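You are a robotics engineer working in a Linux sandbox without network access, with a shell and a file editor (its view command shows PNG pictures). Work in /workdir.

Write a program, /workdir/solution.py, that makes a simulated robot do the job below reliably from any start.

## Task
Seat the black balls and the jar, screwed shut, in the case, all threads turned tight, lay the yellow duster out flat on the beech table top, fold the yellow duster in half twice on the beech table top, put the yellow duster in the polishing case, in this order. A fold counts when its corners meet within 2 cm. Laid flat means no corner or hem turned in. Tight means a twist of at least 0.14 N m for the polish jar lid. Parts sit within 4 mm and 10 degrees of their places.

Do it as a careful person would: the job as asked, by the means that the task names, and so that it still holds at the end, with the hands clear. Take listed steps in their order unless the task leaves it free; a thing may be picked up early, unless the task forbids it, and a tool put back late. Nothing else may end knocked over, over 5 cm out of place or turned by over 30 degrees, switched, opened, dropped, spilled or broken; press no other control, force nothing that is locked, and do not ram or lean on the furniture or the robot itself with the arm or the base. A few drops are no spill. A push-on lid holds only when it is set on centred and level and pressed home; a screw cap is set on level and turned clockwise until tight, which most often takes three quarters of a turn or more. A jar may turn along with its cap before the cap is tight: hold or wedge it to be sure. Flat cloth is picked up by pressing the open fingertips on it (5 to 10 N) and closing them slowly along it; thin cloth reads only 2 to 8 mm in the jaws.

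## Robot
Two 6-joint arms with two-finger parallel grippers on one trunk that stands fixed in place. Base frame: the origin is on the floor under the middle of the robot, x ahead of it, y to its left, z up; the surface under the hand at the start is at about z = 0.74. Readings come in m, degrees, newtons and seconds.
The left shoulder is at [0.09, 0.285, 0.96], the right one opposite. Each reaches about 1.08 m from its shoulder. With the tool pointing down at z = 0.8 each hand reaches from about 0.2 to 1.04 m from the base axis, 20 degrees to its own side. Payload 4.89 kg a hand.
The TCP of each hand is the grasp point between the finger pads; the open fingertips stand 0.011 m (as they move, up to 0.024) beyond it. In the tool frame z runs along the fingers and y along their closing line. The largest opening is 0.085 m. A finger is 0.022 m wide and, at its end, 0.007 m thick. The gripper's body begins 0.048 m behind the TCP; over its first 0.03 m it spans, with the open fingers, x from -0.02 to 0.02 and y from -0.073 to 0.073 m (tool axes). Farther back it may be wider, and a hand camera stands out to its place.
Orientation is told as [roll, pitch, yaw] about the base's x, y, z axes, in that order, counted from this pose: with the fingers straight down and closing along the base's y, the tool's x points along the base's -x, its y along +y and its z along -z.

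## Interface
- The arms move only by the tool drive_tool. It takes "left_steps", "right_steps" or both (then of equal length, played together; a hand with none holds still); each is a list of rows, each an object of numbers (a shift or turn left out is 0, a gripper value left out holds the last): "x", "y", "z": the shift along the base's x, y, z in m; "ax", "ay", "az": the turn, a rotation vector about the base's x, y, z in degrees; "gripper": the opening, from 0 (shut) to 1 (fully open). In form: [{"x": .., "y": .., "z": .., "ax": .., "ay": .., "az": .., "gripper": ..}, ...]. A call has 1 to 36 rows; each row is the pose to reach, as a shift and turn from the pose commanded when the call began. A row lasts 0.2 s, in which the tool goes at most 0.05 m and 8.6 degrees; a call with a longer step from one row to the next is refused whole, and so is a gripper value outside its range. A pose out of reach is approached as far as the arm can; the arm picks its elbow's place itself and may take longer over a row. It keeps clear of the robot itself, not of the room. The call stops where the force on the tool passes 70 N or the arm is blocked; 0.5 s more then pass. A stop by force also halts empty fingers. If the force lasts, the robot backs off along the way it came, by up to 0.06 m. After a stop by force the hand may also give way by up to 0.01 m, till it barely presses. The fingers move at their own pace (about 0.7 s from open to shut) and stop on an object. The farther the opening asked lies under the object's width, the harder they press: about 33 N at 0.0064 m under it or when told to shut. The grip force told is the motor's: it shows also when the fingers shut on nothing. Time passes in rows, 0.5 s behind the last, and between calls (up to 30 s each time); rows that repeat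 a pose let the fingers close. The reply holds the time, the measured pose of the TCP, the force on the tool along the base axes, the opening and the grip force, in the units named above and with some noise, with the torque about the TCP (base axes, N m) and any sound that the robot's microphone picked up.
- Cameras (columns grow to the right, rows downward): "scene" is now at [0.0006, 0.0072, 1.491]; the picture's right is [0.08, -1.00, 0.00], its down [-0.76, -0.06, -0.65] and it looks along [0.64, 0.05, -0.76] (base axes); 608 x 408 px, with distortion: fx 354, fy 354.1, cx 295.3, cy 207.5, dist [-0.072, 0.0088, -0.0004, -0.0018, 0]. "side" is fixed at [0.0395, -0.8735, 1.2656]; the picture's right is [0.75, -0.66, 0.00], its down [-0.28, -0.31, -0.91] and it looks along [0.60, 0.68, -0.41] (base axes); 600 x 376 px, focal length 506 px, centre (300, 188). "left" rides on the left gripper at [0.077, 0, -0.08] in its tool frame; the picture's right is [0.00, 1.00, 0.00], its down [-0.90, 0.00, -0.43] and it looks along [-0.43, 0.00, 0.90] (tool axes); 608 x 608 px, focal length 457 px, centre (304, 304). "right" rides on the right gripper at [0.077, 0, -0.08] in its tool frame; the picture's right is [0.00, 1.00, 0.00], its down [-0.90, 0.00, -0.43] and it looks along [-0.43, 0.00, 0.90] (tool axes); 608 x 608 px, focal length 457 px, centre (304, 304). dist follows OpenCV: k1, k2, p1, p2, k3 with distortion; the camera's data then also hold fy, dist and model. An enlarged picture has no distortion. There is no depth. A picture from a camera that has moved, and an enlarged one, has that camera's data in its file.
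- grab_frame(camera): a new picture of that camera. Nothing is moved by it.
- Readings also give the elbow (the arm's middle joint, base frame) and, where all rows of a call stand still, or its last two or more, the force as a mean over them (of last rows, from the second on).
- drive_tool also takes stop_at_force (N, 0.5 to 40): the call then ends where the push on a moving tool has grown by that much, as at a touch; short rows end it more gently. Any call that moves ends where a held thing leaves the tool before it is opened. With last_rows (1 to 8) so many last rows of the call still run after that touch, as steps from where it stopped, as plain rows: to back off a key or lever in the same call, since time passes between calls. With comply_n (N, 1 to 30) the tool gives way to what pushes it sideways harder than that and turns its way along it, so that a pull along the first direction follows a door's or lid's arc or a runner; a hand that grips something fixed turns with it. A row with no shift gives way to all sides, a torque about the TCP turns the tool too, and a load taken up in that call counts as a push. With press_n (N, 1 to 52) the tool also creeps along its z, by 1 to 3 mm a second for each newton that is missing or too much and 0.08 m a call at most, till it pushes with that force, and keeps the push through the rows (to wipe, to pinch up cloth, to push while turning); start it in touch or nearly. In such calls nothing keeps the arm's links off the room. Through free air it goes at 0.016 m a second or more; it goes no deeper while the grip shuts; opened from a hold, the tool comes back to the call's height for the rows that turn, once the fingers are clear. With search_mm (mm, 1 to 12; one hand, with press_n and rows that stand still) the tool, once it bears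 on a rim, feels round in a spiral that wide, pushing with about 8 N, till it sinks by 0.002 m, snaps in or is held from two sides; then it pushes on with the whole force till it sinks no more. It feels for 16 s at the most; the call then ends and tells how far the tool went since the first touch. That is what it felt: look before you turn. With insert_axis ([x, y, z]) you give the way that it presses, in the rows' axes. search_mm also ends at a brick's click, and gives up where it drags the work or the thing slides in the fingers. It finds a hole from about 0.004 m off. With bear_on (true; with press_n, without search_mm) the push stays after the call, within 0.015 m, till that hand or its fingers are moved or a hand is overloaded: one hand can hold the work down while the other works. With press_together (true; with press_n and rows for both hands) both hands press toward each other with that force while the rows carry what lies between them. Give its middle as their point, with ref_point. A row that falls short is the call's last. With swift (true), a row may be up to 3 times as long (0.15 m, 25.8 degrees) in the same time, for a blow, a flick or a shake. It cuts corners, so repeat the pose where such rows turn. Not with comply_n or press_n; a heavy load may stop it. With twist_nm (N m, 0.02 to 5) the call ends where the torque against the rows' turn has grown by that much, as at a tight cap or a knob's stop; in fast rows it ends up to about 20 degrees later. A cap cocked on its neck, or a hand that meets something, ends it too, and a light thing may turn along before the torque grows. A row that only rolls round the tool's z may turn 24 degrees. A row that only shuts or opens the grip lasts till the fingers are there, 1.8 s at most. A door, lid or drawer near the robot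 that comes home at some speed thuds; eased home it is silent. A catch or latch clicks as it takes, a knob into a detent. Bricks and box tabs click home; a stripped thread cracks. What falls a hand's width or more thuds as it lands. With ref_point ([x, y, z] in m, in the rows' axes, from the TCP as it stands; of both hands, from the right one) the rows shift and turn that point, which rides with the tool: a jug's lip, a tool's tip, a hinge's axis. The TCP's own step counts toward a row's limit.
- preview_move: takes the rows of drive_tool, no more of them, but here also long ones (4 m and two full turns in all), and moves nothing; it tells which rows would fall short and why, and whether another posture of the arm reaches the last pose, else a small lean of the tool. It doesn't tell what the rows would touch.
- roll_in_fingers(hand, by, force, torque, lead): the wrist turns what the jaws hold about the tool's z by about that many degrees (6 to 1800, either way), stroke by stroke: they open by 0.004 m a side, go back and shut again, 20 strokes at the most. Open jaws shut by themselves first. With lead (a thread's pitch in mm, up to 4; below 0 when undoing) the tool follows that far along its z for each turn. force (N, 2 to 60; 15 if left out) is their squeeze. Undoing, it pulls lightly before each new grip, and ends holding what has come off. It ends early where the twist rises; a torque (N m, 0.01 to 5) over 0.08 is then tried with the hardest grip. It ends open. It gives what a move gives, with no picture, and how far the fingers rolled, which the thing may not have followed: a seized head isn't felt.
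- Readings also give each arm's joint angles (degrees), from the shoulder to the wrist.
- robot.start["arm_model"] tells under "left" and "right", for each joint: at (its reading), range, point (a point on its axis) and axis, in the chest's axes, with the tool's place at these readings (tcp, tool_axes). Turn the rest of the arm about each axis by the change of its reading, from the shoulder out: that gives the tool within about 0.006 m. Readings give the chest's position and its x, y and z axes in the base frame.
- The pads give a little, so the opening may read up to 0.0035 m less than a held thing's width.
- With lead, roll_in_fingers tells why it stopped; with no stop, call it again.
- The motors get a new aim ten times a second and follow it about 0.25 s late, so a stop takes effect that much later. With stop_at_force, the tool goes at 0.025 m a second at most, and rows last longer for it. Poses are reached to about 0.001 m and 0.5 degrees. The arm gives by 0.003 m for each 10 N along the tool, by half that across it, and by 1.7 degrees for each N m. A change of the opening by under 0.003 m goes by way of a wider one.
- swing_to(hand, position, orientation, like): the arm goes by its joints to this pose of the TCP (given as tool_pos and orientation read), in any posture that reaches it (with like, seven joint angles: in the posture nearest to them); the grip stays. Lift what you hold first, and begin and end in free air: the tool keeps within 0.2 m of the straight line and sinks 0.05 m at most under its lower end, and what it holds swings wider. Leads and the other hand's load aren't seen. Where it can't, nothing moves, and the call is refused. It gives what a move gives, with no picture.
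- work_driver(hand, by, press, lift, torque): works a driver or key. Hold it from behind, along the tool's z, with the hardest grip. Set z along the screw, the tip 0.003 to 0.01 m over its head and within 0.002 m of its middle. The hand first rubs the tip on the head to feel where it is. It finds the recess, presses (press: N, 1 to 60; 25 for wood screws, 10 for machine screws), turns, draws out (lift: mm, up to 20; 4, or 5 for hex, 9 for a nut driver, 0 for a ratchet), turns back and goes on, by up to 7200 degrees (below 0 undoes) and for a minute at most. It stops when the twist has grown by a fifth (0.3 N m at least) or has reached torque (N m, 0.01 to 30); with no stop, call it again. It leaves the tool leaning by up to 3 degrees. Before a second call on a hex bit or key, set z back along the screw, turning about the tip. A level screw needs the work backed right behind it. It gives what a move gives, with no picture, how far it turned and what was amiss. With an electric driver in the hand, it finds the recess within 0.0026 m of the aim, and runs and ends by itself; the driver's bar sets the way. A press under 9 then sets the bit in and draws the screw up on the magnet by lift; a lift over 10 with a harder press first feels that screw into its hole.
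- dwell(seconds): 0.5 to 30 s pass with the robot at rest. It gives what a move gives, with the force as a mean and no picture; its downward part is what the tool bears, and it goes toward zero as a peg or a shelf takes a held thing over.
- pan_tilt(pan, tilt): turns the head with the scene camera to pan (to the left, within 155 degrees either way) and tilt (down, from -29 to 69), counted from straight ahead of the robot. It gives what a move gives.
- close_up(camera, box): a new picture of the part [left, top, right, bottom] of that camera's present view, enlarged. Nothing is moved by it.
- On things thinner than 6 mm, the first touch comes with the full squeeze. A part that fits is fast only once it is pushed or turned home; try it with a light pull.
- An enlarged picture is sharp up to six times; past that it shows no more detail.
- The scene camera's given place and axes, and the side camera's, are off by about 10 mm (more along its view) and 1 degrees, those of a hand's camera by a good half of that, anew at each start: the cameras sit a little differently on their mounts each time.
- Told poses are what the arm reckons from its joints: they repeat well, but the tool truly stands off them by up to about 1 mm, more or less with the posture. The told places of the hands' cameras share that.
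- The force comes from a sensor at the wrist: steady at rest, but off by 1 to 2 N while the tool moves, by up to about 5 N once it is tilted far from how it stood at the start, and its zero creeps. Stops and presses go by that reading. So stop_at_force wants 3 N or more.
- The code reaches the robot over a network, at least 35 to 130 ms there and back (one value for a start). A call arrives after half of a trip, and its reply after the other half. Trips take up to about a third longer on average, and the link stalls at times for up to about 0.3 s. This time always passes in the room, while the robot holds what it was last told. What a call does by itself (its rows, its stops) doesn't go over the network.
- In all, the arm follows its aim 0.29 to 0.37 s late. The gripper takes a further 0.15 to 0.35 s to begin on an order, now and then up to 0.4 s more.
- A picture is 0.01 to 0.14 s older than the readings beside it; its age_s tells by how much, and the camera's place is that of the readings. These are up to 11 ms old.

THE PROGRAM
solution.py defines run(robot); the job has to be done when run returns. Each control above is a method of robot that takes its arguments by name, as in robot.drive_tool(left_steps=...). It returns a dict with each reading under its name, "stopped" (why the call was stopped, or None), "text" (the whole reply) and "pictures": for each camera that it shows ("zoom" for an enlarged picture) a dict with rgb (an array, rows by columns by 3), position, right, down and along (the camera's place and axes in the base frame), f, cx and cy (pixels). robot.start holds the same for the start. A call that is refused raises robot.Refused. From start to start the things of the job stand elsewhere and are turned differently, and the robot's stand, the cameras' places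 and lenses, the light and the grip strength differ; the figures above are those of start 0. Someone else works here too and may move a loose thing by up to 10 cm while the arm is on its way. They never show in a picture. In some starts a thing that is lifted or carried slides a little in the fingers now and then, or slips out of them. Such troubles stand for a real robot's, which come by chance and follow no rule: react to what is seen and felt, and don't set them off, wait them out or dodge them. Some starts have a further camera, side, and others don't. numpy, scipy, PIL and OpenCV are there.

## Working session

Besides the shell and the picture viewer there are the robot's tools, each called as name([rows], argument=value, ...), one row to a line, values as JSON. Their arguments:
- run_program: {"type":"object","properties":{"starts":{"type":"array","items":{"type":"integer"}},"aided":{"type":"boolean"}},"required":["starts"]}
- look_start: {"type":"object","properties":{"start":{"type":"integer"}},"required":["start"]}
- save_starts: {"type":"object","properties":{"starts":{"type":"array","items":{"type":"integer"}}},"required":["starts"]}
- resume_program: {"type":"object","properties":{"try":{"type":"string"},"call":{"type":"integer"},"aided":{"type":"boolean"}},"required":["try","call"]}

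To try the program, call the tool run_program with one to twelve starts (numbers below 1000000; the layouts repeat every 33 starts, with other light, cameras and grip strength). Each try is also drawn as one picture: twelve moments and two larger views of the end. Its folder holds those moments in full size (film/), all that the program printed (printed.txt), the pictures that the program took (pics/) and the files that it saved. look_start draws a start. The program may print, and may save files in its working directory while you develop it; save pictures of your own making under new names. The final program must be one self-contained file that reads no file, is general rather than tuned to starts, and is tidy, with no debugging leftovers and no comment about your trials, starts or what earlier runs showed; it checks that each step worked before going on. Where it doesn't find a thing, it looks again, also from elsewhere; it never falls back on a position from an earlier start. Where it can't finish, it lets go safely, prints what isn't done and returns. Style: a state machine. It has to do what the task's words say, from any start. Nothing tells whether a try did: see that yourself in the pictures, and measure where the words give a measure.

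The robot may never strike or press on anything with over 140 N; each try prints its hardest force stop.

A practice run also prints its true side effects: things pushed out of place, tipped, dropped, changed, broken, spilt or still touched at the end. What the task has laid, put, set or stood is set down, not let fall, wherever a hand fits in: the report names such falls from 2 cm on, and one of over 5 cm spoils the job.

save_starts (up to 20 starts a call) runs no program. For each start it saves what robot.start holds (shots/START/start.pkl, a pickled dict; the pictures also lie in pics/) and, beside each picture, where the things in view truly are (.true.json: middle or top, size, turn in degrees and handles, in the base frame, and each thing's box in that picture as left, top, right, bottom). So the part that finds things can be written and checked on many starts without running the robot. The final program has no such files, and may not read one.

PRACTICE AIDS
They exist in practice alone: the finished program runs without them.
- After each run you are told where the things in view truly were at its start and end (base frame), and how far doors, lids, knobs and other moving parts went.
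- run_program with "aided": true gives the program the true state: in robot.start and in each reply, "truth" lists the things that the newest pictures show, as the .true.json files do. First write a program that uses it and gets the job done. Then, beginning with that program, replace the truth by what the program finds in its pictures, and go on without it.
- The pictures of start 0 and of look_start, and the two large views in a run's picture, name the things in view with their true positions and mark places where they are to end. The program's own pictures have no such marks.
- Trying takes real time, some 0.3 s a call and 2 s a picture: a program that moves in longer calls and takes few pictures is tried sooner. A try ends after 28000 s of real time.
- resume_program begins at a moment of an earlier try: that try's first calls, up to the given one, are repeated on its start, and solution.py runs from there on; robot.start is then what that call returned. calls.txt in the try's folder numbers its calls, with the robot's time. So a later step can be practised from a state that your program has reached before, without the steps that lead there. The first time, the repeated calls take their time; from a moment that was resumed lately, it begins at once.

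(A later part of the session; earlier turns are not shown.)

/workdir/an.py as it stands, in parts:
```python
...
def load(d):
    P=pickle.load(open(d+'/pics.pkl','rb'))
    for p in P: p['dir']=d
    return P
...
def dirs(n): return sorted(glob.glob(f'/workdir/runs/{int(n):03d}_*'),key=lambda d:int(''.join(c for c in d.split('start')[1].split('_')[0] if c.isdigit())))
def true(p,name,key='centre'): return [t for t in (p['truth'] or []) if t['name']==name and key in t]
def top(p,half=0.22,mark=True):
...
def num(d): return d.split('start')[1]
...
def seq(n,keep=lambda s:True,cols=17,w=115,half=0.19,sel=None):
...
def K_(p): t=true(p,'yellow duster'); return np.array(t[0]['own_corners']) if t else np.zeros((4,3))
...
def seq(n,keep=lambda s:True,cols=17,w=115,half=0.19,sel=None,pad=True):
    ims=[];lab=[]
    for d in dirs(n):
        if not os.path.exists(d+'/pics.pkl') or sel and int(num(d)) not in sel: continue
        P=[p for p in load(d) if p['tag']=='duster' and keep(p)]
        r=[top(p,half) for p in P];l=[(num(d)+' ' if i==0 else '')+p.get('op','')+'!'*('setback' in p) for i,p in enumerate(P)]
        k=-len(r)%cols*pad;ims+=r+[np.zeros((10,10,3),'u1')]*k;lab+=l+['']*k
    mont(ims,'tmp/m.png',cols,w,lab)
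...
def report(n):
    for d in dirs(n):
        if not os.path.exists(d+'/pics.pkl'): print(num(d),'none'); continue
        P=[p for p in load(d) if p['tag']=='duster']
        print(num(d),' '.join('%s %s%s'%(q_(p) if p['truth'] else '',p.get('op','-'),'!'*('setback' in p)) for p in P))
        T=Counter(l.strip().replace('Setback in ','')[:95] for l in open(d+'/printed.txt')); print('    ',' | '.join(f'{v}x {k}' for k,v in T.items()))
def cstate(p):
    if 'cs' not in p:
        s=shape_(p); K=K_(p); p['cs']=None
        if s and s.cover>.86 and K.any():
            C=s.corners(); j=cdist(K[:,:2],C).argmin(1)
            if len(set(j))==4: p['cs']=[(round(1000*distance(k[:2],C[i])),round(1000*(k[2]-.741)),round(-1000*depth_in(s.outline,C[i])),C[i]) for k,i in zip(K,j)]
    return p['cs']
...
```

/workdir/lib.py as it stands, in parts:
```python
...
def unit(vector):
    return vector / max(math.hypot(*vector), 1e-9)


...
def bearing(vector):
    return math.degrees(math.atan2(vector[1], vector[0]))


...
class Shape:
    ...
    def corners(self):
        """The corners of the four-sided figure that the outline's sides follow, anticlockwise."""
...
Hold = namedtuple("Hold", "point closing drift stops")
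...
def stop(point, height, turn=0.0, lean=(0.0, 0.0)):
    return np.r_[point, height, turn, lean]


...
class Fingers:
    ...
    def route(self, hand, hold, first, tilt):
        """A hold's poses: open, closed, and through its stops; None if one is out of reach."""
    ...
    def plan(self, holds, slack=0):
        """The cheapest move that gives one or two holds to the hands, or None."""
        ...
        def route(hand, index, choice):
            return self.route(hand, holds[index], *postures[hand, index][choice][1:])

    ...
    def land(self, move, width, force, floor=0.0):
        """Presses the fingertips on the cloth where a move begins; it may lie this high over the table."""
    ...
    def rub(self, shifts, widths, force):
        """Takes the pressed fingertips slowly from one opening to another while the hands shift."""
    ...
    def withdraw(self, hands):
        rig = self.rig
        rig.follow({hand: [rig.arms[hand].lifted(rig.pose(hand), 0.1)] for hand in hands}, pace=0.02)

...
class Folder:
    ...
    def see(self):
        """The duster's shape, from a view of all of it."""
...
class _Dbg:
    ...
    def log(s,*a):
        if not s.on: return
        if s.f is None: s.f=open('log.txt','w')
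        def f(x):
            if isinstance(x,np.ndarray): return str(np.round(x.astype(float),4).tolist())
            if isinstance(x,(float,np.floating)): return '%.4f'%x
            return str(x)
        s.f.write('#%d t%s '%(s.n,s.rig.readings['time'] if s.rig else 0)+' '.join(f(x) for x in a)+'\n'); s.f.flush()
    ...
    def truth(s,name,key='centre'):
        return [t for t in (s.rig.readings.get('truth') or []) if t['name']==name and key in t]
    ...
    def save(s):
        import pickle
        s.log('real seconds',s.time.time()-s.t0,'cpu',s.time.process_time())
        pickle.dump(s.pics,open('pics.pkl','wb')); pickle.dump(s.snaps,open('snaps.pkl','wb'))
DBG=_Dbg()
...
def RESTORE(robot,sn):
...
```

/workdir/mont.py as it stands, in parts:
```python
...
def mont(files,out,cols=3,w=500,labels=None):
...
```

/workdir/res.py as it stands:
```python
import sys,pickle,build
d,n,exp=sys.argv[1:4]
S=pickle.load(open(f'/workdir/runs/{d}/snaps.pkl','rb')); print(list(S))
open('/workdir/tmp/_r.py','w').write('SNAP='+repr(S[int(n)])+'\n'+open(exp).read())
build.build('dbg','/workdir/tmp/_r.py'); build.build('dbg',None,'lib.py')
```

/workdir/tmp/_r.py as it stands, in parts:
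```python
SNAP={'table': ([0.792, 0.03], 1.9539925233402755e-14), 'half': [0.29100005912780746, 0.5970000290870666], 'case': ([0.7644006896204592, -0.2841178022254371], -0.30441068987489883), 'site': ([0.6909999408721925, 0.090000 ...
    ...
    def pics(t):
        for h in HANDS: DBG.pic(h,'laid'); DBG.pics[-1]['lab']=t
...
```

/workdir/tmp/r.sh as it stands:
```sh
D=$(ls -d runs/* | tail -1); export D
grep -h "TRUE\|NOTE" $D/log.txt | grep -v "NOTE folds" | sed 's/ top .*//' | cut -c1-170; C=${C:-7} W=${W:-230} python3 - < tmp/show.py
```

```bash
cd /workdir && cat build.py mont.py ed.py tmp/show.py; python3 -c "
from an import *
report(30)
seq(30,cols=16,w=120,sel=[43,46,47,49,51])
"
```

```text
import sys,glob
def build(mode='dbg',extra=None,out='solution.py'):
    t=''.join(open(f).read() for f in sorted(glob.glob('/workdir/src/[a-z]_*.py')))
    if mode=='final': t=''.join(l for l in t.splitlines(True) if '#DBG' not in l)
    else: t+=open('/workdir/src/dbg.py').read()
    if extra: t+='\n'+open(extra).read()
    import symtable,builtins
    top=symtable.symtable(t,'s','exec'); known={x.get_name() for x in top.get_symbols() if x.is_assigned() or x.is_imported() or x.is_namespace()}|set(dir(builtins))
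    def walk(tb):
        for x in tb.get_symbols():
            if x.is_global() and x.is_referenced() and x.get_name() not in known: print('UNDEFINED',x.get_name(),'in',tb.get_name())
        for c in tb.get_children(): walk(c)
    walk(top)
    open('/workdir/'+out,'w').write(t)
if __name__=='__main__':
    build(*sys.argv[1:]); build('dbg',None,'lib.py')
import sys,cv2,numpy as np,os
def mont(files,out,cols=3,w=500,labels=None):
    ims=[]
    for i,f in enumerate(files):
        im=cv2.imread(f) if isinstance(f,str) else f
        if im.ndim==2: im=cv2.cvtColor(im,cv2.COLOR_GRAY2BGR)
        im=cv2.resize(im,(w,int(im.shape[0]*w/im.shape[1])),interpolation=cv2.INTER_AREA)
        t=labels[i] if labels else (os.path.basename(f)[:-4] if isinstance(f,str) else '')
        cv2.putText(im,str(t),(3,14),0,.45,(0,0,255),1)
        ims.append(im)
    rows=[]
    for i in range(0,len(ims),cols):
        r=ims[i:i+cols];h=max(x.shape[0] for x in r)
        r=[np.pad(x,((0,h-x.shape[0]),(0,0),(0,0))) for x in r]+[np.zeros((h,w,3),np.uint8)]*(cols-len(r))
        rows.append(np.hstack(r))
    cv2.imwrite(out,np.vstack(rows))
if __name__=='__main__':
    mont(sys.argv[3:],'tmp/m.png',int(sys.argv[1]),int(sys.argv[2]))
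import re
def sub(f,a,b):
    f='/workdir/src/'+f; s=open(f).read(); assert a in s,(f,a); open(f,'w').write(s.replace(a,b))
def fn(f,name,new):
    f='/workdir/src/'+f; s=open(f).read()
    m=re.search(r'^( *)(@\w+\n *)?def '+name+r'\(',s,re.M); ind=m.group(1)
    e=re.compile(r'\n+(?= {0,%d}[^ \n])'%len(ind)).search(s,m.end())
    t=s[:m.start()]+new.strip('\n')+(s[e.start():] if e else '\n') if new else (s[:m.start()]+s[e.end():] if e else s[:m.start()].rstrip()+'\n')
    open(f,'w').write(t)
from an import *
import os
P=load(os.environ['D']);ims=[];lab=[]
for p in P:
    if p['tag']=='duster': ims.append(top(p,0.19))
    elif p['tag'] in('pinched','laid'): ims.append(cv2.imdecode(p['pic']['rgb'],1)[150:,60:518,::-1].copy())
    elif p['tag'].startswith('side'):
        v=view(p);t=true(p,'yellow duster')
        if not t: continue
        u=v.project(np.array(t[0]['centre']));ims.append(cv2.resize(cv2.getRectSubPix(v.rgb[...,::-1].copy(),(150,150),tuple(map(float,u))),(300,300)))
    else: continue
    lab.append(f"{p['n']} {p.get('lab',p.get('op',''))}")
mont(ims,'tmp/m.png',int(os.environ.get('C',5)),int(os.environ.get('W',300)),lab)
43 91 single 83 pair 172 pair 270 smooth 283 fold1 11 slide 14 single 50 pair 49 pair 232 flip 168 single 177 flip 201 pair 250 smooth 271 flip 264 smooth 273 fold1 49 single 2 pair 20 pair 151 flip 181 single 99 pair 170 pair 239 flip 250 smooth 263 flip 279 -
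     1x seating the balls: stopped in row 9 (right hand): the held thing left the tool; the commanded p | 1x CUT
46 99 single 89 pair! 87 flip 284 fold1 16 slide 24 fold2 29 slide 21 slide 22 stow 36 -
     1x laying the duster flat: the fingers have no hold of the duster | 1x The job is done.
47 102 single 63 pair 87 single! 88 pair 147 pair 260 smooth 288 fold1 9 slide 8 fold2 191 single 23 pair! 28 flip 224 single 110 pair 124 single 101 pair 126 pair 119 flip 221 single! 125 pair 119 single 96 pair 113 single 127 pair 177 pair 262 -
     4x laying the duster flat: the fingers have no hold of the duster | 1x CUT
49 99 single 13 pair! 61 flip 65 single 170 pair 226 pair 230 flip 229 single 80 pair 93 pair 78 flip 124 single 138 pair 125 pair 144 flip 115 single 176 pair 218 pair 218 flip 231 smooth 228 flip 208 smooth 241 flip 238 -
     1x laying the duster flat: the fingers have no hold of the duster | 1x CUT
51 92 single 97 pair 72 pair 145 flip 266 smooth 274 flip 279 smooth 283 fold1 25 slide 27 fold2 125 single 34 pair 38 pair 33 flip 210 single 131 pair 109 pair 256 flip 243 smooth 270 flip 260 smooth 280 -
     1x seating the balls: no loose ball is in sight | 1x seating the jar: the case's rims do not show | 1x CUT
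53 105 single 132 pair 122 pair 227 flip 262 smooth 273 flip 280 smooth 279 flip 267 smooth 267 flip 282 fold1 12 slide 12 fold2 21 slide 20 stow 19 -
     1x The job is done.
54 
     1x seating the jar: stopped in row 10 (right hand): the held thing left the tool; the commanded po | 1x seating the jar: stopped in row 13 (right hand): the held thing left the tool; the commanded po | 12x seating the jar: no loose jar is in sight | 1x Not done: seating the jar and what follows it.
56 97 single 30 pair 78 pair 260 smooth 247 flip! 206 pair 263 smooth 278 fold1 27 slide 26 fold2 33 slide 31 stow 28 -
     1x screwing the jar shut: the lid is not held as it should be | 1x laying the duster flat: the fingers have no hold of the duster | 1x The job is done.
64 
     15x seating the balls: the ball is out of reach | 1x Not done: seating the balls and what follows it.
69 105 single 62 pair 193 pair 169 flip 249 smooth 251 flip 250 smooth 256 pair 265 smooth 272 flip 266 smooth 260 pair 285 smooth 284 flip 277 smooth 263 pair 282 smooth 287 fold1 8 slide 8 single 29 pair 36 pair 34 single 90 pair 78 -
     1x screwing the jar shut: the lid is not held as it should be | 1x CUT
71 91 single 134 pair 39 pair 228 smooth 250 flip 237 smooth 275 flip 278 smooth 283 fold1 38 single 22 pair 20 pair 100 flip 117 single 116 pair 181 pair 168 flip 73 single 83 pair 108 pair 133 flip 149 single 180 pair 105 -
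     1x CUT
74 106 single 28 pair 77 flip! 182 single 179 pair 202 pair 219 flip 189 single 153 pair 88 pair 71 flip 94 single 52 pair 69 pair 209 flip 225 single 132 pair 79 pair 72 flip 234 single 71 pair 215 pair 209 flip 188 -
     1x laying the duster flat: the fingers have no hold of the duster | 1x CUT
```

View /workdir/tmp/m.png

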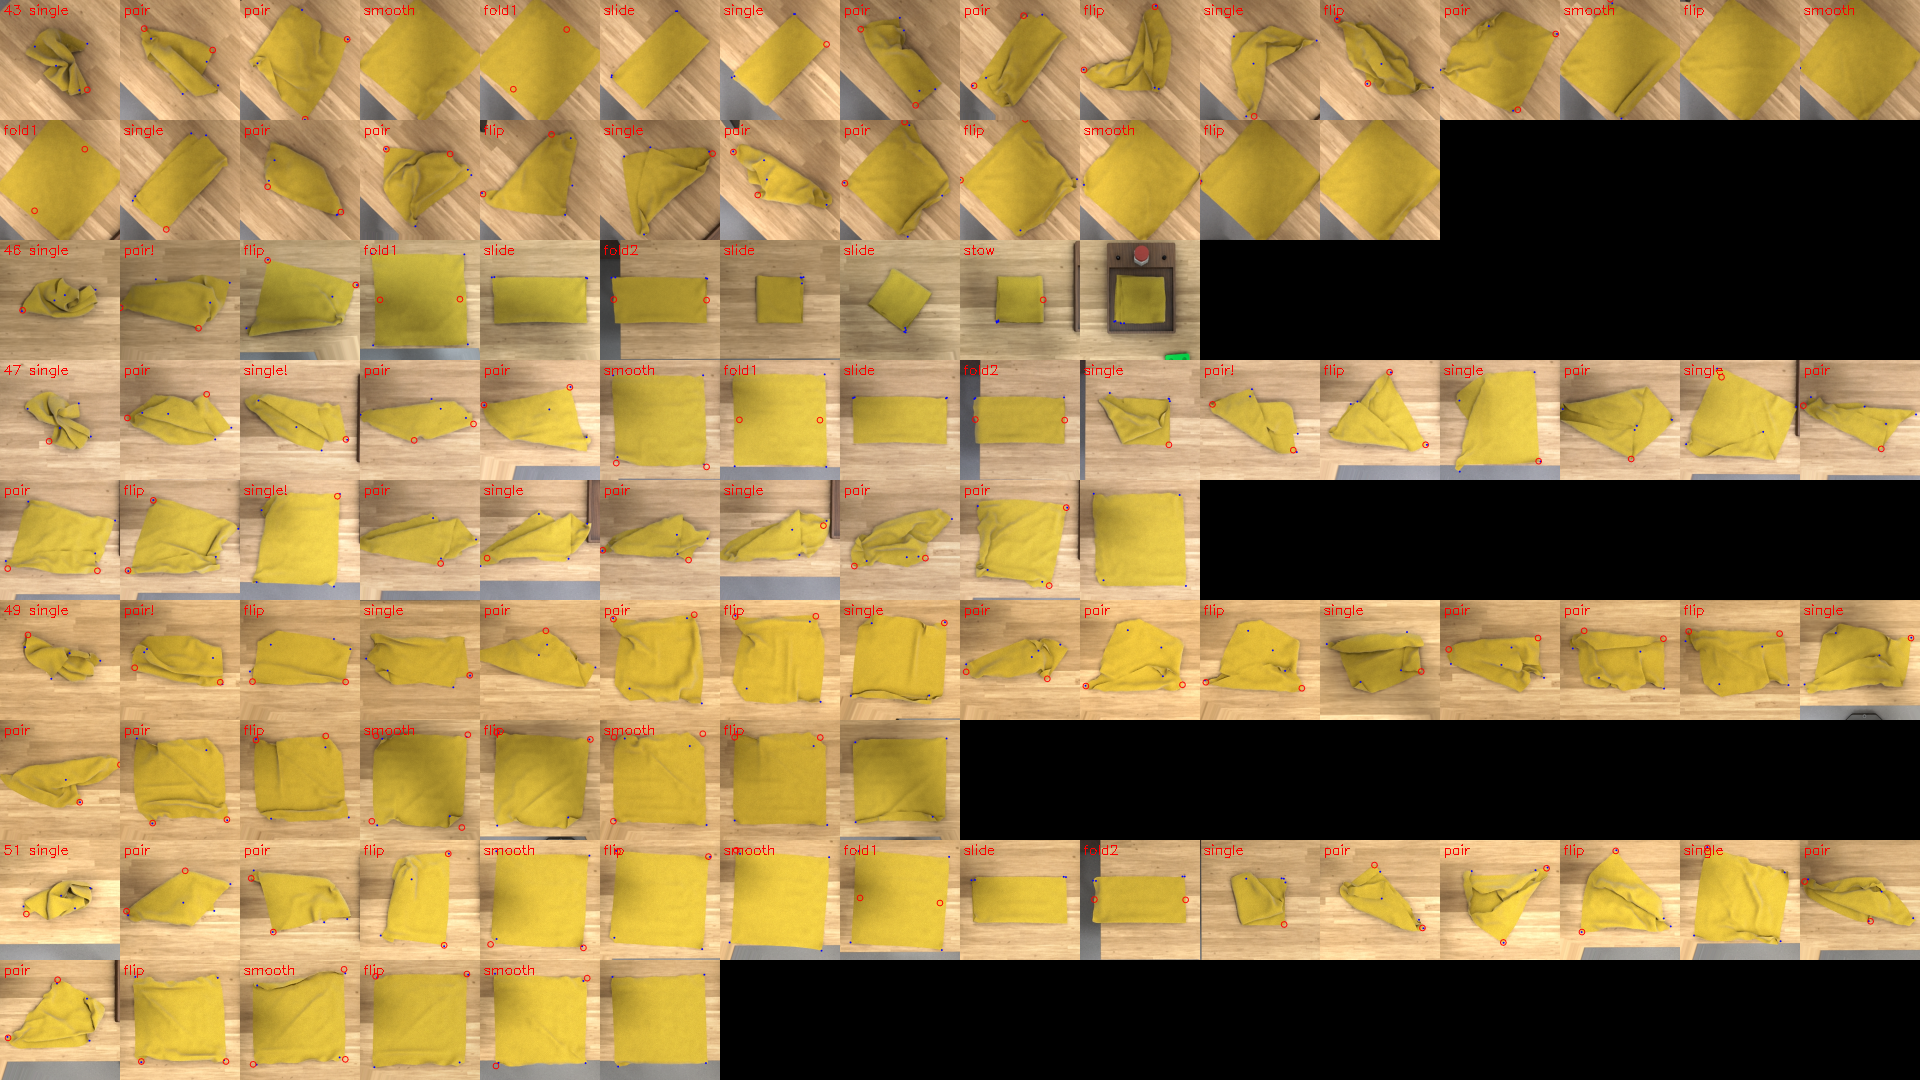

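```bash
cd /workdir && cat exp/base0.py exp/e21.py | head -60; cat mock.py; cat > tmp/c1.py <<'E'
from an import *
ims=[];lab=[];L=[]
for d in dirs(30):
    for p in load(d):
        if p['tag']=='duster' and p['folds']==0 and cstate(p):
            for i,c in enumerate(cstate(p)): L.append((c[0],c[1],c[2],p,c[3]))
print(len(L)); print(sorted((a,b) for a,b,*_ in L if a>4 or b>3))
E
python3 tmp/c1.py 2>&1 | tail -5; PYTHONPATH=. python3 tmp/c1.py; grep -c . runs/030_start46/log.txt; grep "STATE" runs/030_start46/log.txt | awk '{print $2,$4}' | tr '\n' ';'
```

```text
import numpy as np, cv2, pickle, time
from scipy.spatial.transform import Rotation as Rot
R0=np.diag([-1.,1.,-1.])
def rot(axis,deg): return Rot.from_rotvec(np.array(axis,float)/np.linalg.norm(axis)*np.radians(deg)).as_matrix()
def ori(r=0,p=0,y=0): return Rot.from_euler('xyz',[r,p,y],degrees=True).as_matrix()@R0
class Bot:
    def __init__(s,robot):
        s.r=robot; s.s=dict(robot.start); s.log=[]; s.t0=time.time()
    def up(s,rep):
        s.s.update(rep); return rep
    def pos(s,h): return np.array(s.s[h+'_tool_pos'])
    def R(s,h): return ori(*s.s[h+'_orientation'])
    def info(s,h,tag=''):
        print(tag,h,'t',s.s['time'],'real %.0f'%(time.time()-s.t0),s.s[h+'_tool_pos'],s.s[h+'_orientation'],'F',s.s[h+'_ft_force'],'T',s.s[h+'_ft_torque'],'w',s.s[h+'_width'],'g',s.s[h+'_grip_force'],s.s['stopped'])
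    def move(s,goals,step=0.045,turn=8,**kw):
        n=1;d={}
        for h,(p,R,g) in goals.items():
            dp=np.zeros(3) if p is None else np.array(p)-s.pos(h)
            rv=np.zeros(3) if R is None else Rot.from_matrix(R@s.R(h).T).as_rotvec(degrees=True)
            d[h]=(dp,rv,g); n=max(n,int(np.ceil(np.linalg.norm(dp)/step)),int(np.ceil(np.linalg.norm(rv)/turn)))
        done=0
        while done<n:
            m=min(36,n-done);a={}
            for h,(dp,rv,g) in d.items():
                rows=[]
                for i in range(1,m+1):
                    r=dict(zip(['x','y','z','ax','ay','az'],map(float,np.r_[dp,rv]*i/n)))
                    if g is not None: r['gripper']=float(g)
                    rows.append(r)
                a[h+'_steps']=rows
            rep=s.up(s.r.drive_tool(**a,**kw)); done+=m
            if rep['stopped']: break
        return rep
    def go(s,h,p=None,R=None,g=None,**kw): return s.move({h:(p,R,g)},**kw)
    def grip(s,h,gs,**kw): return s.up(s.r.drive_tool(**{h+'_steps':[{'gripper':float(g)} for g in gs]},**kw))
    def pic(s,cam,tag=''):
        rep=s.up(s.r.grab_frame(camera=cam)); s.log.append((tag,cam,rep)); return rep
    def truth(s,name):
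        return [t for t in s.s['truth'] if t['name']==name and 'centre' in t]
    def save(s): pickle.dump(s.log,open('log.pkl','wb'))
PINCH_FORCE=8
def run(robot):
    rig,b,f=RESTORE(robot,SNAP); F=f.fingers
    def pics(t):
        for h in HANDS: DBG.pic(h,'laid'); DBG.pics[-1]['lab']=t
    def side(t): rig.call('grab_frame',camera='scene'); DBG.pics[-1]['tag']='side '+t; DBG.cloth(t)
    try:
        sh=f.see(); M=sorted(sh.middles(),key=lambda m:m[1]); goal=f.strip_places()[0]; DBG.log('NOTE',sh.corners(),goal)
        m=f.halving_plan(np.array([M[0],M[3]]),goal,np.array([-1.,0]))
        F.land(m,.05,8); pics('landed'); z={h:np.zeros(2) for h in HANDS}
        F.rub(z,(.05,.025),8); pics('half'); F.rub(z,(.025,0),8); pics('shut')
        F.carry(m,last=11); side('hang'); F.carry(m,first=11); pics('laid'); F.brush_off(HANDS,goal,.035,.009); f.place=goal; f.see()
    finally: DBG.save()
import pickle,numpy as np,sys
from scipy.spatial.transform import Rotation as R
class Mock:
    """kinematic stand-in: catches coding errors only"""
    class Refused(Exception): pass
    def __init__(s,n):
        s.start=pickle.load(open(f'/workdir/shots/{n}/start.pkl','rb')); s.r={k:v for k,v in s.start.items() if k!='pictures'}
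    def rep(s): return dict(s.r,stopped=None,text='')
    def dwell(s,seconds): s.r['time']+=seconds+.5; return s.rep()
    def grab_frame(s,camera): return dict(pictures={camera:s.start['pictures'][camera]},text='')
    def drive_tool(s,**k):
        import json; json.dumps(k)
        for h in('left','right'):
            rows=k.get(h+'_steps')
            if not rows: continue
            A=np.array([[r.get(c,0) for c in('x','y','z','ax','ay','az')] for r in [{}]+rows]); n=len(rows); assert n<=36
            assert np.linalg.norm(np.diff(A[:,:3],axis=0),axis=1).max()<.05
            Q=R.from_rotvec(A[:,3:],degrees=True); assert np.degrees((Q[1:]*Q[:-1].inv()).magnitude()).max()<8.6
            s.r[h+'_tool_pos']=list(s.r[h+'_tool_pos']+A[-1,:3]); s.r[h+'_orientation']=list((Q[-1]*R.from_euler('xyz',s.r[h+'_orientation'],degrees=True)).as_euler('xyz',degrees=True))
            if 'gripper' in rows[-1]: s.r[h+'_width']=max(.002,rows[-1]['gripper']*.085)
        s.r['time']+=.2*n+.7
        return s.rep()
236
[(1, 4), (1, 4), (1, 4), (3, 8), (3, 11), (3, 11), (4, 4), (4, 7), (4, 9), (5, 0), (5, 0), (5, 0), (5, 0), (5, 0), (5, 0), (5, 1), (5, 2), (5, 2), (5, 3), (5, 4), (5, 4), (5, 4), (5, 5), (5, 12), (5, 13), (6, 0), (6, 0), (6, 3), (6, 5), (6, 7), (6, 10), (6, 10), (6, 10), (6, 10), (6, 11), (6, 12), (7, 0), (7, 0), (7, 0), (7, 5), (7, 8), (7, 10), (7, 12), (7, 12), (7, 13), (8, -42), (8, 0), (8, 0), (8, 0), (8, 0), (8, 4), (8, 10), (8, 11), (8, 12), (8, 13), (8, 13), (8, 16), (9, -12), (9, 0), (9, 0), (9, 5), (9, 5), (9, 11), (9, 13), (9, 13), (9, 16), (9, 17), (9, 23), (10, 0), (10, 1), (10, 11), (10, 12), (10, 12), (10, 13), (10, 15), (10, 15), (11, 0), (11, 0), (11, 0), (11, 12), (11, 13), (11, 14), (11, 15), (11, 16), (11, 16), (12, 0), (12, 0), (12, 0), (12, 0), (12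, 0), (12, 0), (12, 0), (12, 2), (12, 11), (12, 11), (12, 14), (12, 15), (12, 24), (13, 0), (13, 0), (13, 0), (13, 2), (13, 3), (13, 5), (13, 10), (13, 12), (13, 21), (13, 21), (14, -18), (14, -4), (14, 11), (14, 13), (14, 13), (14, 14), (14, 16), (14, 19), (15, 12), (15, 15), (15, 16), (15, 19), (15, 23), (16, 0), (16, 0), (16, 6), (16, 14), (16, 14), (16, 16), (17, 0), (17, 7), (17, 16), (17, 25), (18, 14), (19, 0), (19, 0), (19, 0), (19, 11), (20, 0), (20, 12), (21, 0), (21, 0), (21, 0), (21, 12), (22, 0), (23, 13), (24, -31), (24, -1), (24, 10), (24, 10), (24, 11), (25, 0), (25, 15), (26, 8), (27, 18), (27, 21), (28, 0), (30, -1), (30, 0), (30, 19), (33, -1), (33, 1), (33, 20), (34, 22), (34, 29), (38, 0), (38, 0), (38, 1), (38, 18), (39, 0), (41, 0), (41, 11), (43, 0), (45, 0), (51, 13), (54, 12), (55, 0), (56, 0)]
427
t0.0 FIND_TABLE;t0.0 CALIBRATE;t41.7 SURVEY;t63.7 BALLS;t93.2 BALLS;t123.1 BALLS;t125.8 JAR;t153.6 JAR;t156.2 LID;t254.9 INSPECT;t266.0 SPREAD;t300.7 INSPECT;t304.7 SPREAD;t333.1 SPREAD;t373.9 INSPECT;t382.8 SPREAD;t421.8 INSPECT;t433.4 FOLD_ONCE;t468.0 INSPECT;t477.1 FOLD_TWICE;t501.1 INSPECT;t509.9 FOLD_TWICE;t531.0 INSPECT;t534.8 STOW;t564.1 INSPECT;t573.5 STOW;t592.8 INSPECT;t596.5 STOW;t642.3 INSPECT;t651.2 CHECK;Traceback (most recent call last):
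  File "/workdir/tmp/c1.py", line 1, in <module>
    from an import *
  File "/workdir/an.py", line 3, in <module>
    from lib import *
  File "/workdir/lib.py", line 13, in <module>
    import cv2
ModuleNotFoundError: No module named 'cv2'
```

```bash
cd /workdir && cat > tmp/c2.py <<'E'
from an import *
ims=[];lab=[]
for d in dirs(30):
    for p in load(d):
        if p['tag'] in('pinched','laid'): ims.append(cv2.imdecode(p['pic']['rgb'],1)[150:,60:548,::-1].copy()); lab.append(num(d)+' '+p['tag']+str(p['n']))
mont(ims,'tmp/m.png',5,380,lab)
E
PYTHONPATH=. python3 tmp/c2.py
```

```text
Traceback (most recent call last):
  File "/workdir/tmp/c2.py", line 1, in <module>
    from an import *
  File "/workdir/an.py", line 3, in <module>
    from lib import *
  File "/workdir/lib.py", line 13, in <module>
    import cv2
ModuleNotFoundError: No module named 'cv2'
```

View /workdir/tmp/m.png

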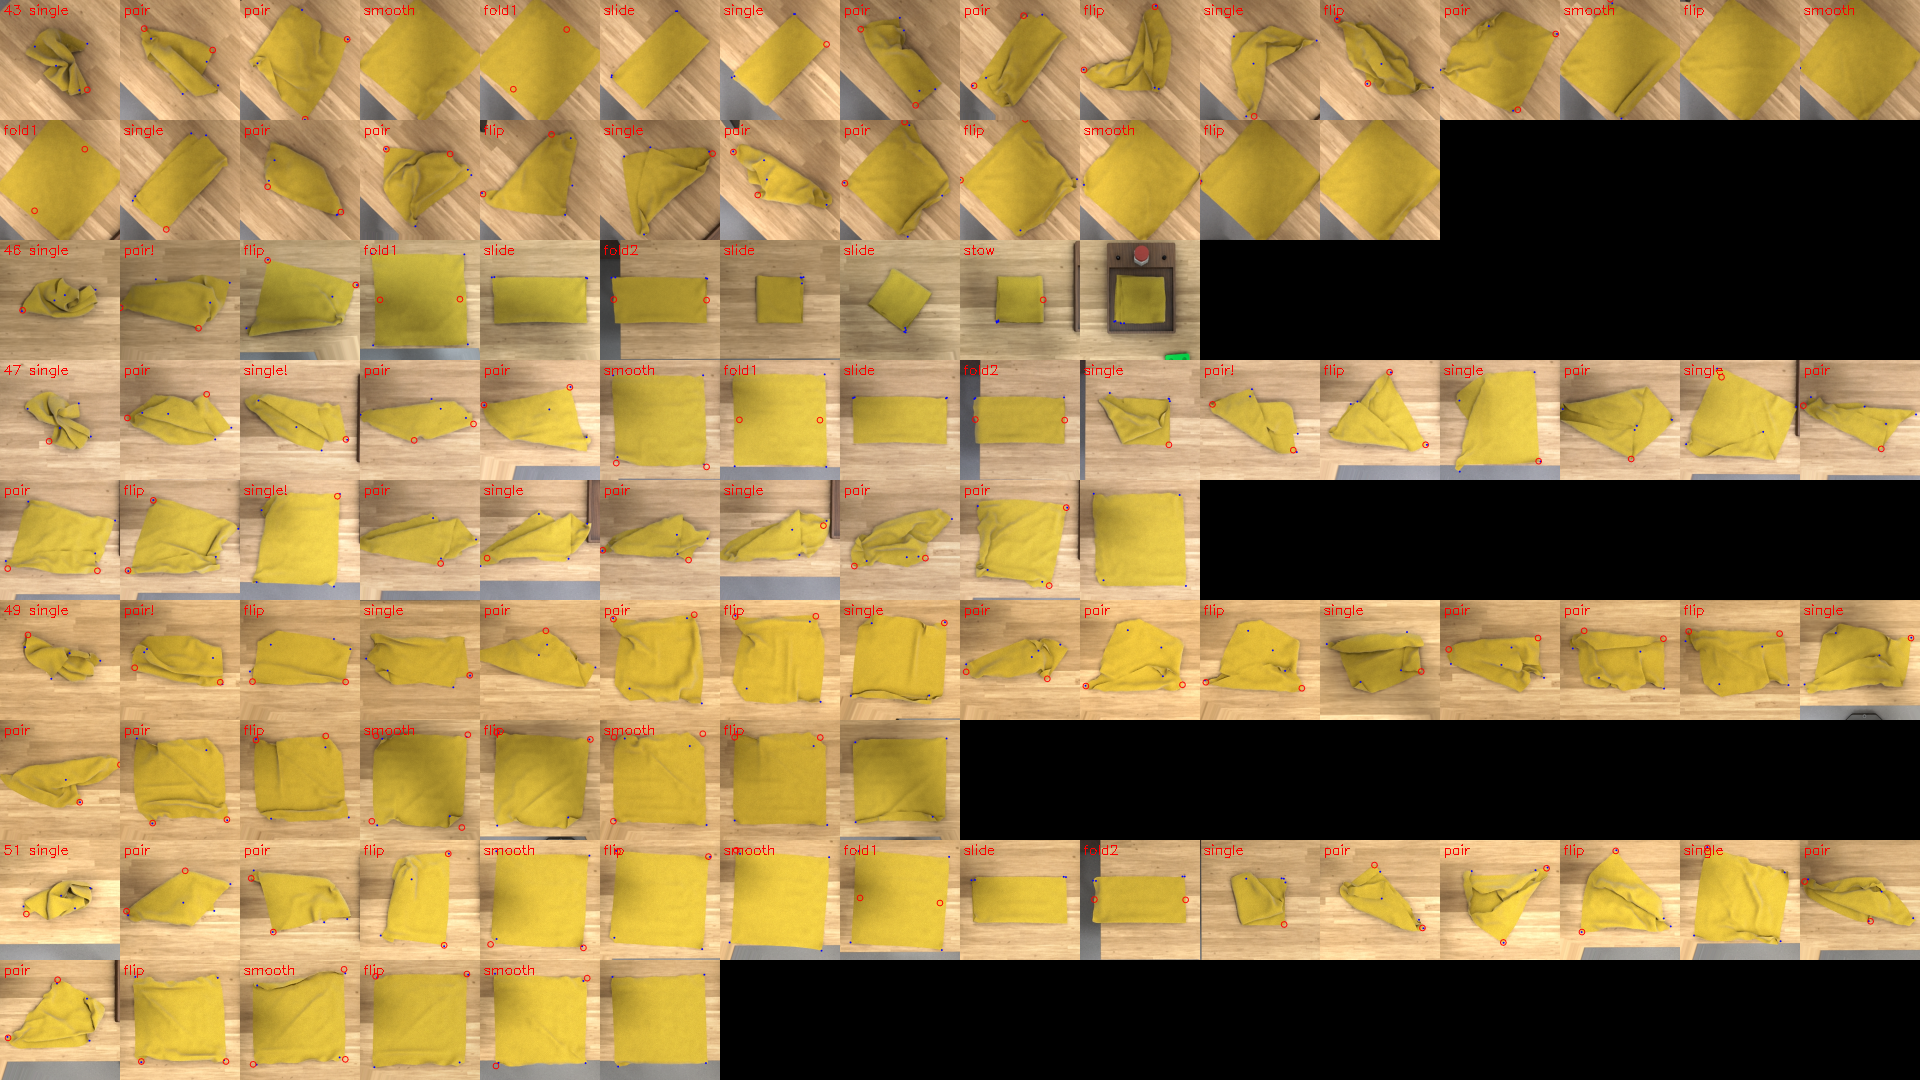

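```bash
cd /workdir && python3 - < tmp/c2.py
```

```text
(no output)
```

View /workdir/tmp/m.png

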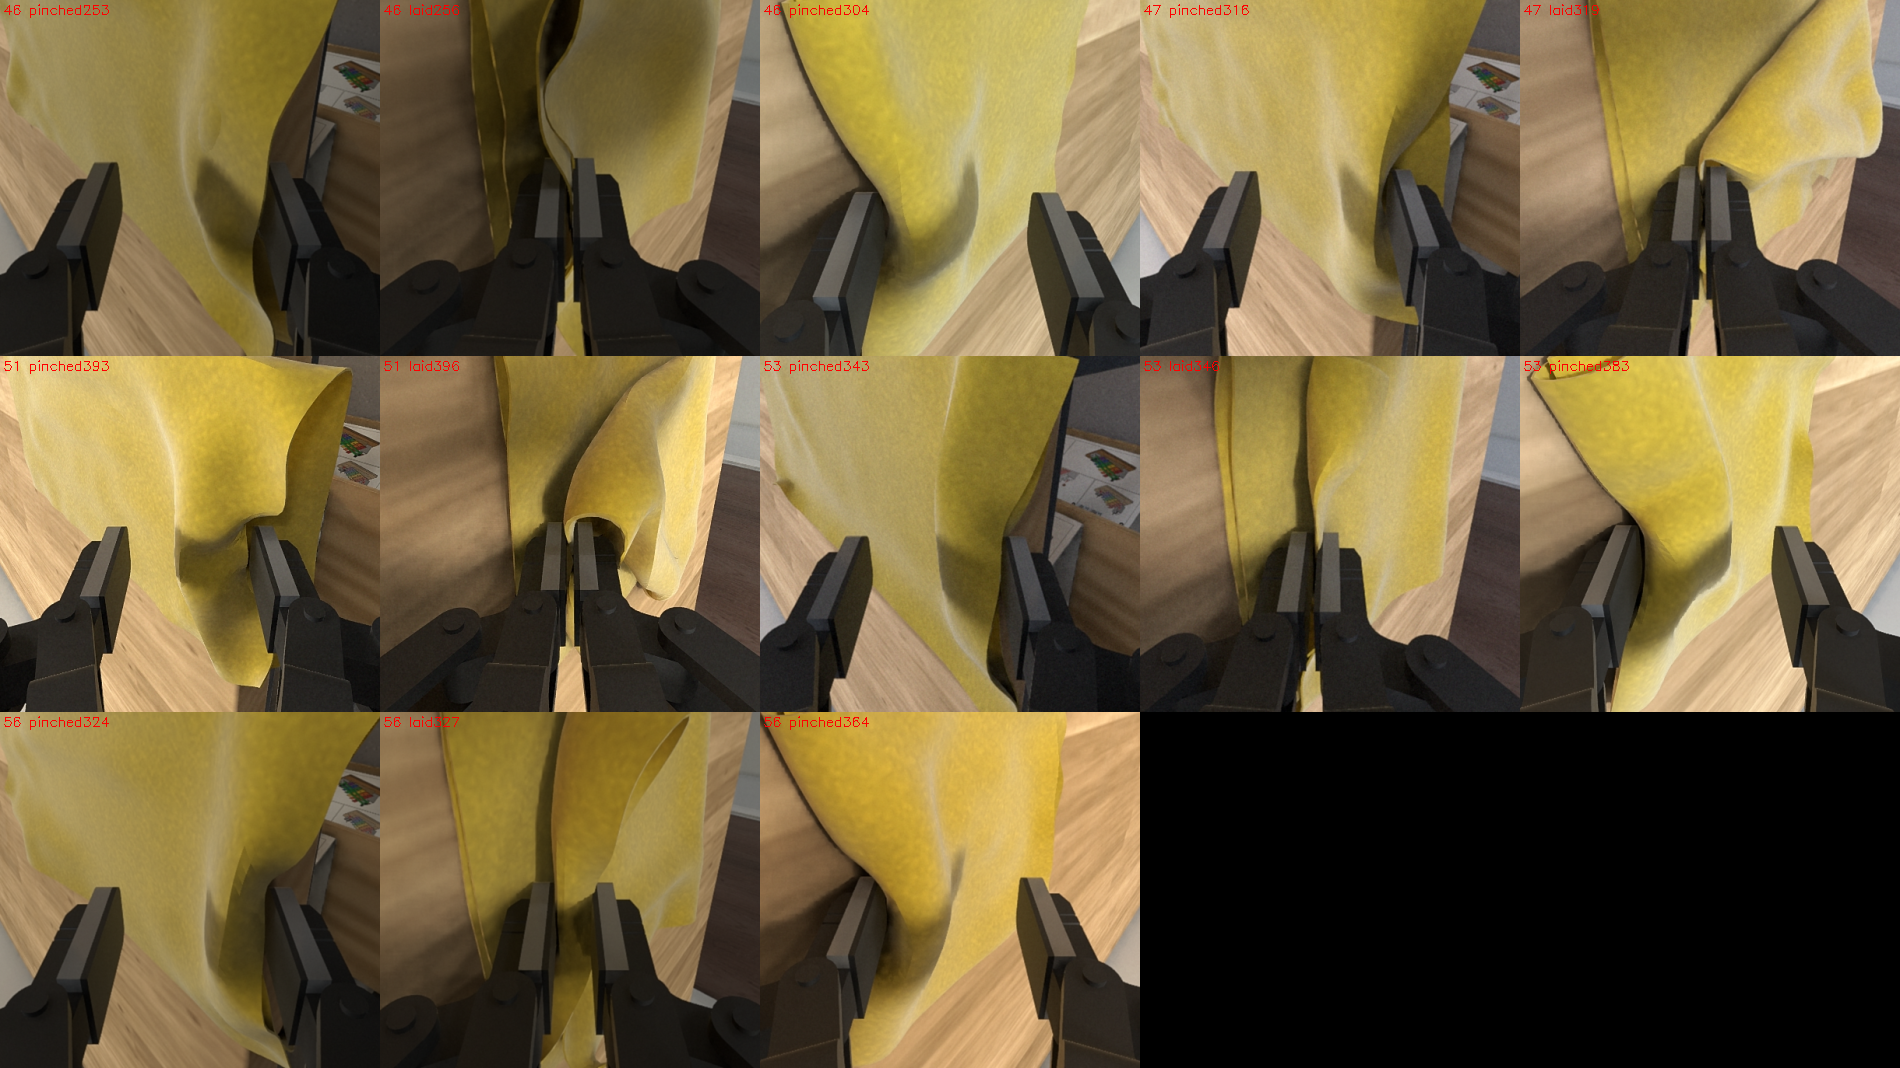

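```bash
cd /workdir && cat > tmp/c3.py <<'E'
from an import *
ims=[];lab=[]
for d in dirs(30):
    if num(d) not in('46','53','56'): continue
    P=load(d); on=False
    for p in P:
        if p.get('op')=='fold1': on=True
        if on and p['tag'] in('duster','pinched','laid'):
            K=K_(p); print(num(d),p['n'],p['tag'],p.get('op',''),np.round((K-[*K[:,:2].mean(0),.74])*1000).astype(int).tolist(), true(p,'yellow duster')[0]['top_z'],true(p,'yellow duster')[0]['lies_open'],p.get('widths'))
            if p['tag']=='duster' and p['folds']==2 and p.get('op') in('stow',None): ims.append(top(p,.11)); lab.append(num(d))
print(true(p,'yellow duster'))
mont(ims,'tmp/m.png',6,300,lab)
E
python3 - < tmp/c3.py
```

```text
46 217 duster fold1 [[144, -142, 2], [-140, -151, 12], [-143, 144, 11], [141, 148, 13]] 0.753 0.97 [[0.0019, 0.0019], [0.0019, 0.0019]]
46 233 duster slide [[0, -144, 8], [0, -149, 1], [4, 145, 1], [-2, 148, 15]] 0.755 0.5 None
46 249 duster fold2 [[-1, -144, 8], [-1, -150, 1], [5, 144, -7], [-2, 149, 15]] 0.755 0.49 [[0.0023], [0.0019]]
46 253 pinched  [[1, -143, 8], [1, -149, 1], [1, 146, -4], [-2, 147, 19]] 0.76 0.48 None
46 256 laid  [[6, -1, 2], [8, -6, 1], [-1, 8, 26], [-12, -2, 2]] 0.766 0.24 None
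46 262 duster slide [[6, 0, 2], [8, -6, 1], [0, 6, 26], [-12, -1, 2]] 0.766 0.24 None
46 277 duster slide [[1, -1, 2], [-5, 0, 1], [6, -1, 19], [-3, 4, 1]] 0.759 0.27 None
46 289 duster stow [[0, -2, 2], [-3, 3, 1], [2, -6, 20], [1, 4, 1]] 0.76 0.26 [[0.0027], [0.0023]]
46 304 pinched  [[0, -2, 2], [-3, 3, 1], [2, -6, 19], [1, 5, 1]] 0.764 0.24 None
46 318 duster  [[4, 10, 9], [2, 14, 6], [-3, -18, 22], [-3, -7, 6]] 0.766 0.27 None
53 314 duster fold1 [[133, 153, 12], [-155, 136, 1], [-134, -162, 1], [156, -128, 6]] 0.754 0.99 [[0.002, 0.002], [0.002, 0.002]]
53 329 duster slide [[-2, 146, 14], [-1, 144, 13], [0, -151, 11], [2, -139, 10]] 0.758 0.5 None
53 339 duster fold2 [[-2, 146, 14], [-1, 144, 14], [2, -151, 10], [3, -139, 10]] 0.757 0.5 [[0.0023], [0.0023]]
53 343 pinched  [[-4, 145, 19], [-3, 144, 17], [2, -150, 10], [4, -138, 10]] 0.763 0.49 None
53 346 laid  [[-14, -6, 5], [-4, 3, 6], [8, -4, 2], [10, 6, 1]] 0.761 0.27 None
53 352 duster slide [[-9, -7, 9], [-4, 4, 7], [5, -4, 1], [6, 7, 1]] 0.762 0.27 None
53 367 duster stow [[8, 7, 5], [2, -3, 8], [-5, 3, 1], [-6, -6, 1]] 0.76 0.26 [[0.0036], [0.0036]]
53 383 pinched  [[7, 6, 5], [2, -5, 6], [-4, 3, 1], [-6, -5, 1]] 0.767 0.23 None
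53 397 duster  [[4, 3, 11], [2, -10, 13], [-2, 7, 6], [-4, 0, 6]] 0.768 0.25 None
56 288 duster fold1 [[-150, -144, 6], [142, -144, 3], [143, 146, 2], [-135, 140, 14]] 0.754 0.99 [[0.002, 0.002], [0.002, 0.002]]
56 304 duster slide [[-16, -144, 1], [10, -137, 4], [9, 150, 7], [-2, 132, 0]] 0.757 0.5 None
56 320 duster fold2 [[-15, -144, 1], [10, -137, 4], [6, 150, -5], [0, 132, -13]] 0.757 0.49 [[0.0104], [0.0108]]
56 324 pinched  [[-11, -145, 1], [14, -138, 4], [2, 149, -1], [-4, 133, -9]] 0.762 0.48 None
56 327 laid  [[-13, -6, 1], [13, -1, 8], [4, -9, 15], [-5, 18, 32]] 0.779 0.26 None
56 333 duster slide [[-14, -6, 1], [13, -1, 7], [5, -8, 5], [-2, 14, 25]] 0.765 0.26 None
56 348 duster stow [[-3, 7, 1], [-5, 2, 5], [2, 8, 5], [6, -17, 19]] 0.761 0.26 [[0.0044], [0.0044]]
56 364 pinched  [[-3, 5, 1], [-5, 2, 4], [2, 8, 4], [6, -16, 19]] 0.768 0.25 None
56 378 duster  [[-2, 4, 6], [-5, 3, 10], [1, 7, 11], [5, -16, 24]] 0.768 0.24 None
[{'name': 'yellow duster', 'centre': [0.678, -0.151, 0.75], 'corners': [[0.613, -0.225, 0.746], [0.742, -0.228, 0.745], [0.756, -0.082, 0.746], [0.609, -0.081, 0.75]], 'top_z': 0.768, 'own_corners': [[0.612, -0.08, 0.746], [0.609, -0.081, 0.75], [0.615, -0.077, 0.751], [0.619, -0.1, 0.764]], 'lies_open': 0.24}]
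```

View /workdir/tmp/m.png

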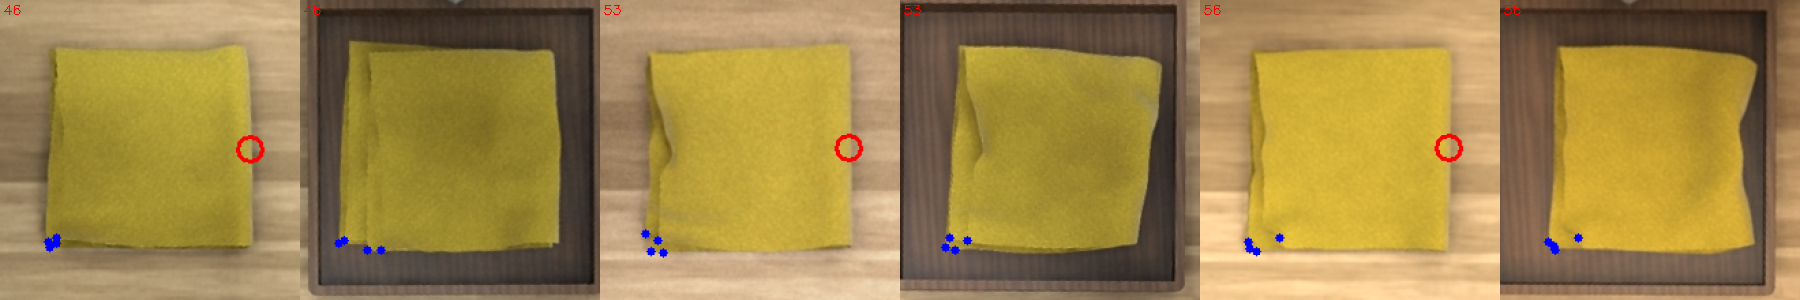

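```bash
cd /workdir
cat > exp/e22.py <<'E'
def knead(F,corner,inward,reach,tip,least,force=4):
    rig=F.rig; pin=corner+reach*inward
    move=F.plan([Hold(pin,bearing(-inward),0.01,[stop(pin,.02)])],slack=30)
    F.land(move,.003,force); (h,route),=move.routes.items(); out=unit((route[1]-route[0])[:3]); ws=[.003,reach-tip,least,reach+.008]
    for a,b in itertools.pairwise(ws):
        F.rub({h:out*(b-a)/2},(a,b),force); DBG.pic(h,'laid'); DBG.pics[-1]['lab']=str(b)
    F.withdraw([h])
def run(robot):
    rig,b,f=RESTORE(robot,SNAP); F=f.fingers
    try:
        sh=f.see(); K=np.array(DBG.truth('yellow duster')[0]['own_corners']); C=sh.corners()
        for k,(reach,tip,least) in zip(K[np.argsort(-K[:,2])],[(.05,.009,.022),(.06,.009,.025)]):
            c=C[cdist([k[:2]],C).argmin()]; DBG.log('NOTE',k,c)
            knead(F,c,unit(sh.centre-c),reach,tip,least)
        f.see()
    finally: DBG.save()
E
python3 res.py 018_start78 182 exp/e22.py
```

```text
[110, 125, 144, 163, 182, 200, 216, 238]
```

resume_program(try="018_start78", call=182, aided=true)

```text
start 78: the program ran to its end; ended at 428 s after 31 calls; force stops 0; side effects: none; picture: runs/031_start78/film.png
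truly, at the start (base frame, m): polish jar middle [0.708, -0.464, 0.763], turned -115.0 degrees; black ball middle [0.599, -0.207, 0.746], turned -95.0 degrees; black ball middle [0.578, -0.326, 0.751], turned -79.0 degrees; polish jar lid middle [0.672, -0.104, 0.746], turned -151.0 degrees; yellow duster middle [0.776, 0.351, 0.762], its own corners [[0.786, 0.357, 0.74], [0.767, 0.25, 0.742], [0.723, 0.362, 0.765], [0.825, 0.466, 0.741]], 23% lying open; beech table top top [0.793, 0.03, 0.74], turned 90.0 degrees; polishing case top [0.729, -0.285, 0.745], turned -90.0 degrees; ball rest middle [0.571, -0.306, 0.744], turned 23.0 degrees; polishing case middle [0.763, -0.285, 0.75], turned -90.0 degrees
truly, at the end (base frame, m): polish jar middle [0.856, -0.285, 0.767], turned -92.0 degrees; black ball middle [0.599, -0.207, 0.746], turned -95.0 degrees; black ball middle [0.578, -0.326, 0.751], turned -79.0 degrees; polish jar lid middle [0.856, -0.285, 0.788], turned 105.0 degrees; yellow duster middle [0.733, 0.105, 0.741], its own corners [[0.878, -0.046, 0.749], [0.875, 0.249, 0.753], [0.588, 0.252, 0.747], [0.584, -0.04, 0.741]], 100% lying open; beech table top top [0.793, 0.03, 0.74], turned 90.0 degrees; polishing case top [0.73, -0.285, 0.745], turned -90.0 degrees; ball rest middle [0.571, -0.306, 0.744], turned 23.0 degrees
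```

```bash
cd /workdir; C=4 W=400 bash tmp/r.sh
```

```text
#3 t373.8 TRUE seen [[0.837, -0.05, 0.753], [0.832, 0.24, 0.752], [0.55, 0.236, 0.748], [0.551, -0.052, 0.741]] open 0.9800
#3 t373.8 NOTE [0.837, -0.05, 0.753] [0.8489, -0.0516]
#10 t390.5 TRUE laid [[0.858, -0.063, 0.742], [0.843, 0.23, 0.753], [0.559, 0.229, 0.747], [0.562, -0.062, 0.741]] open 0.9800
#12 t393.9 TRUE laid [[0.845, -0.048, 0.747], [0.843, 0.23, 0.753], [0.561, 0.228, 0.748], [0.561, -0.063, 0.741]] open 0.9600
#14 t397.0 TRUE laid [[0.864, -0.069, 0.74], [0.848, 0.226, 0.753], [0.564, 0.224, 0.747], [0.565, -0.067, 0.741]] open 1.0000
#15 t398.6 NOTE [0.832, 0.24, 0.752] [0.8404, 0.2427]
#22 t415.9 TRUE laid [[0.876, -0.049, 0.749], [0.872, 0.248, 0.752], [0.583, 0.246, 0.747], [0.581, -0.046, 0.741]] open 0.9800
#24 t419.2 TRUE laid [[0.876, -0.047, 0.748], [0.845, 0.228, 0.759], [0.586, 0.248, 0.747], [0.583, -0.043, 0.741]] open 0.9600
#26 t422.6 TRUE laid [[0.878, -0.046, 0.749], [0.877, 0.251, 0.752], [0.588, 0.252, 0.747], [0.584, -0.04, 0.741]] open 1.0000
#30 t428.3 TRUE seen [[0.878, -0.046, 0.749], [0.875, 0.249, 0.753], [0.588, 0.252, 0.747], [0.584, -0.04, 0.741]] open 1.0000
```

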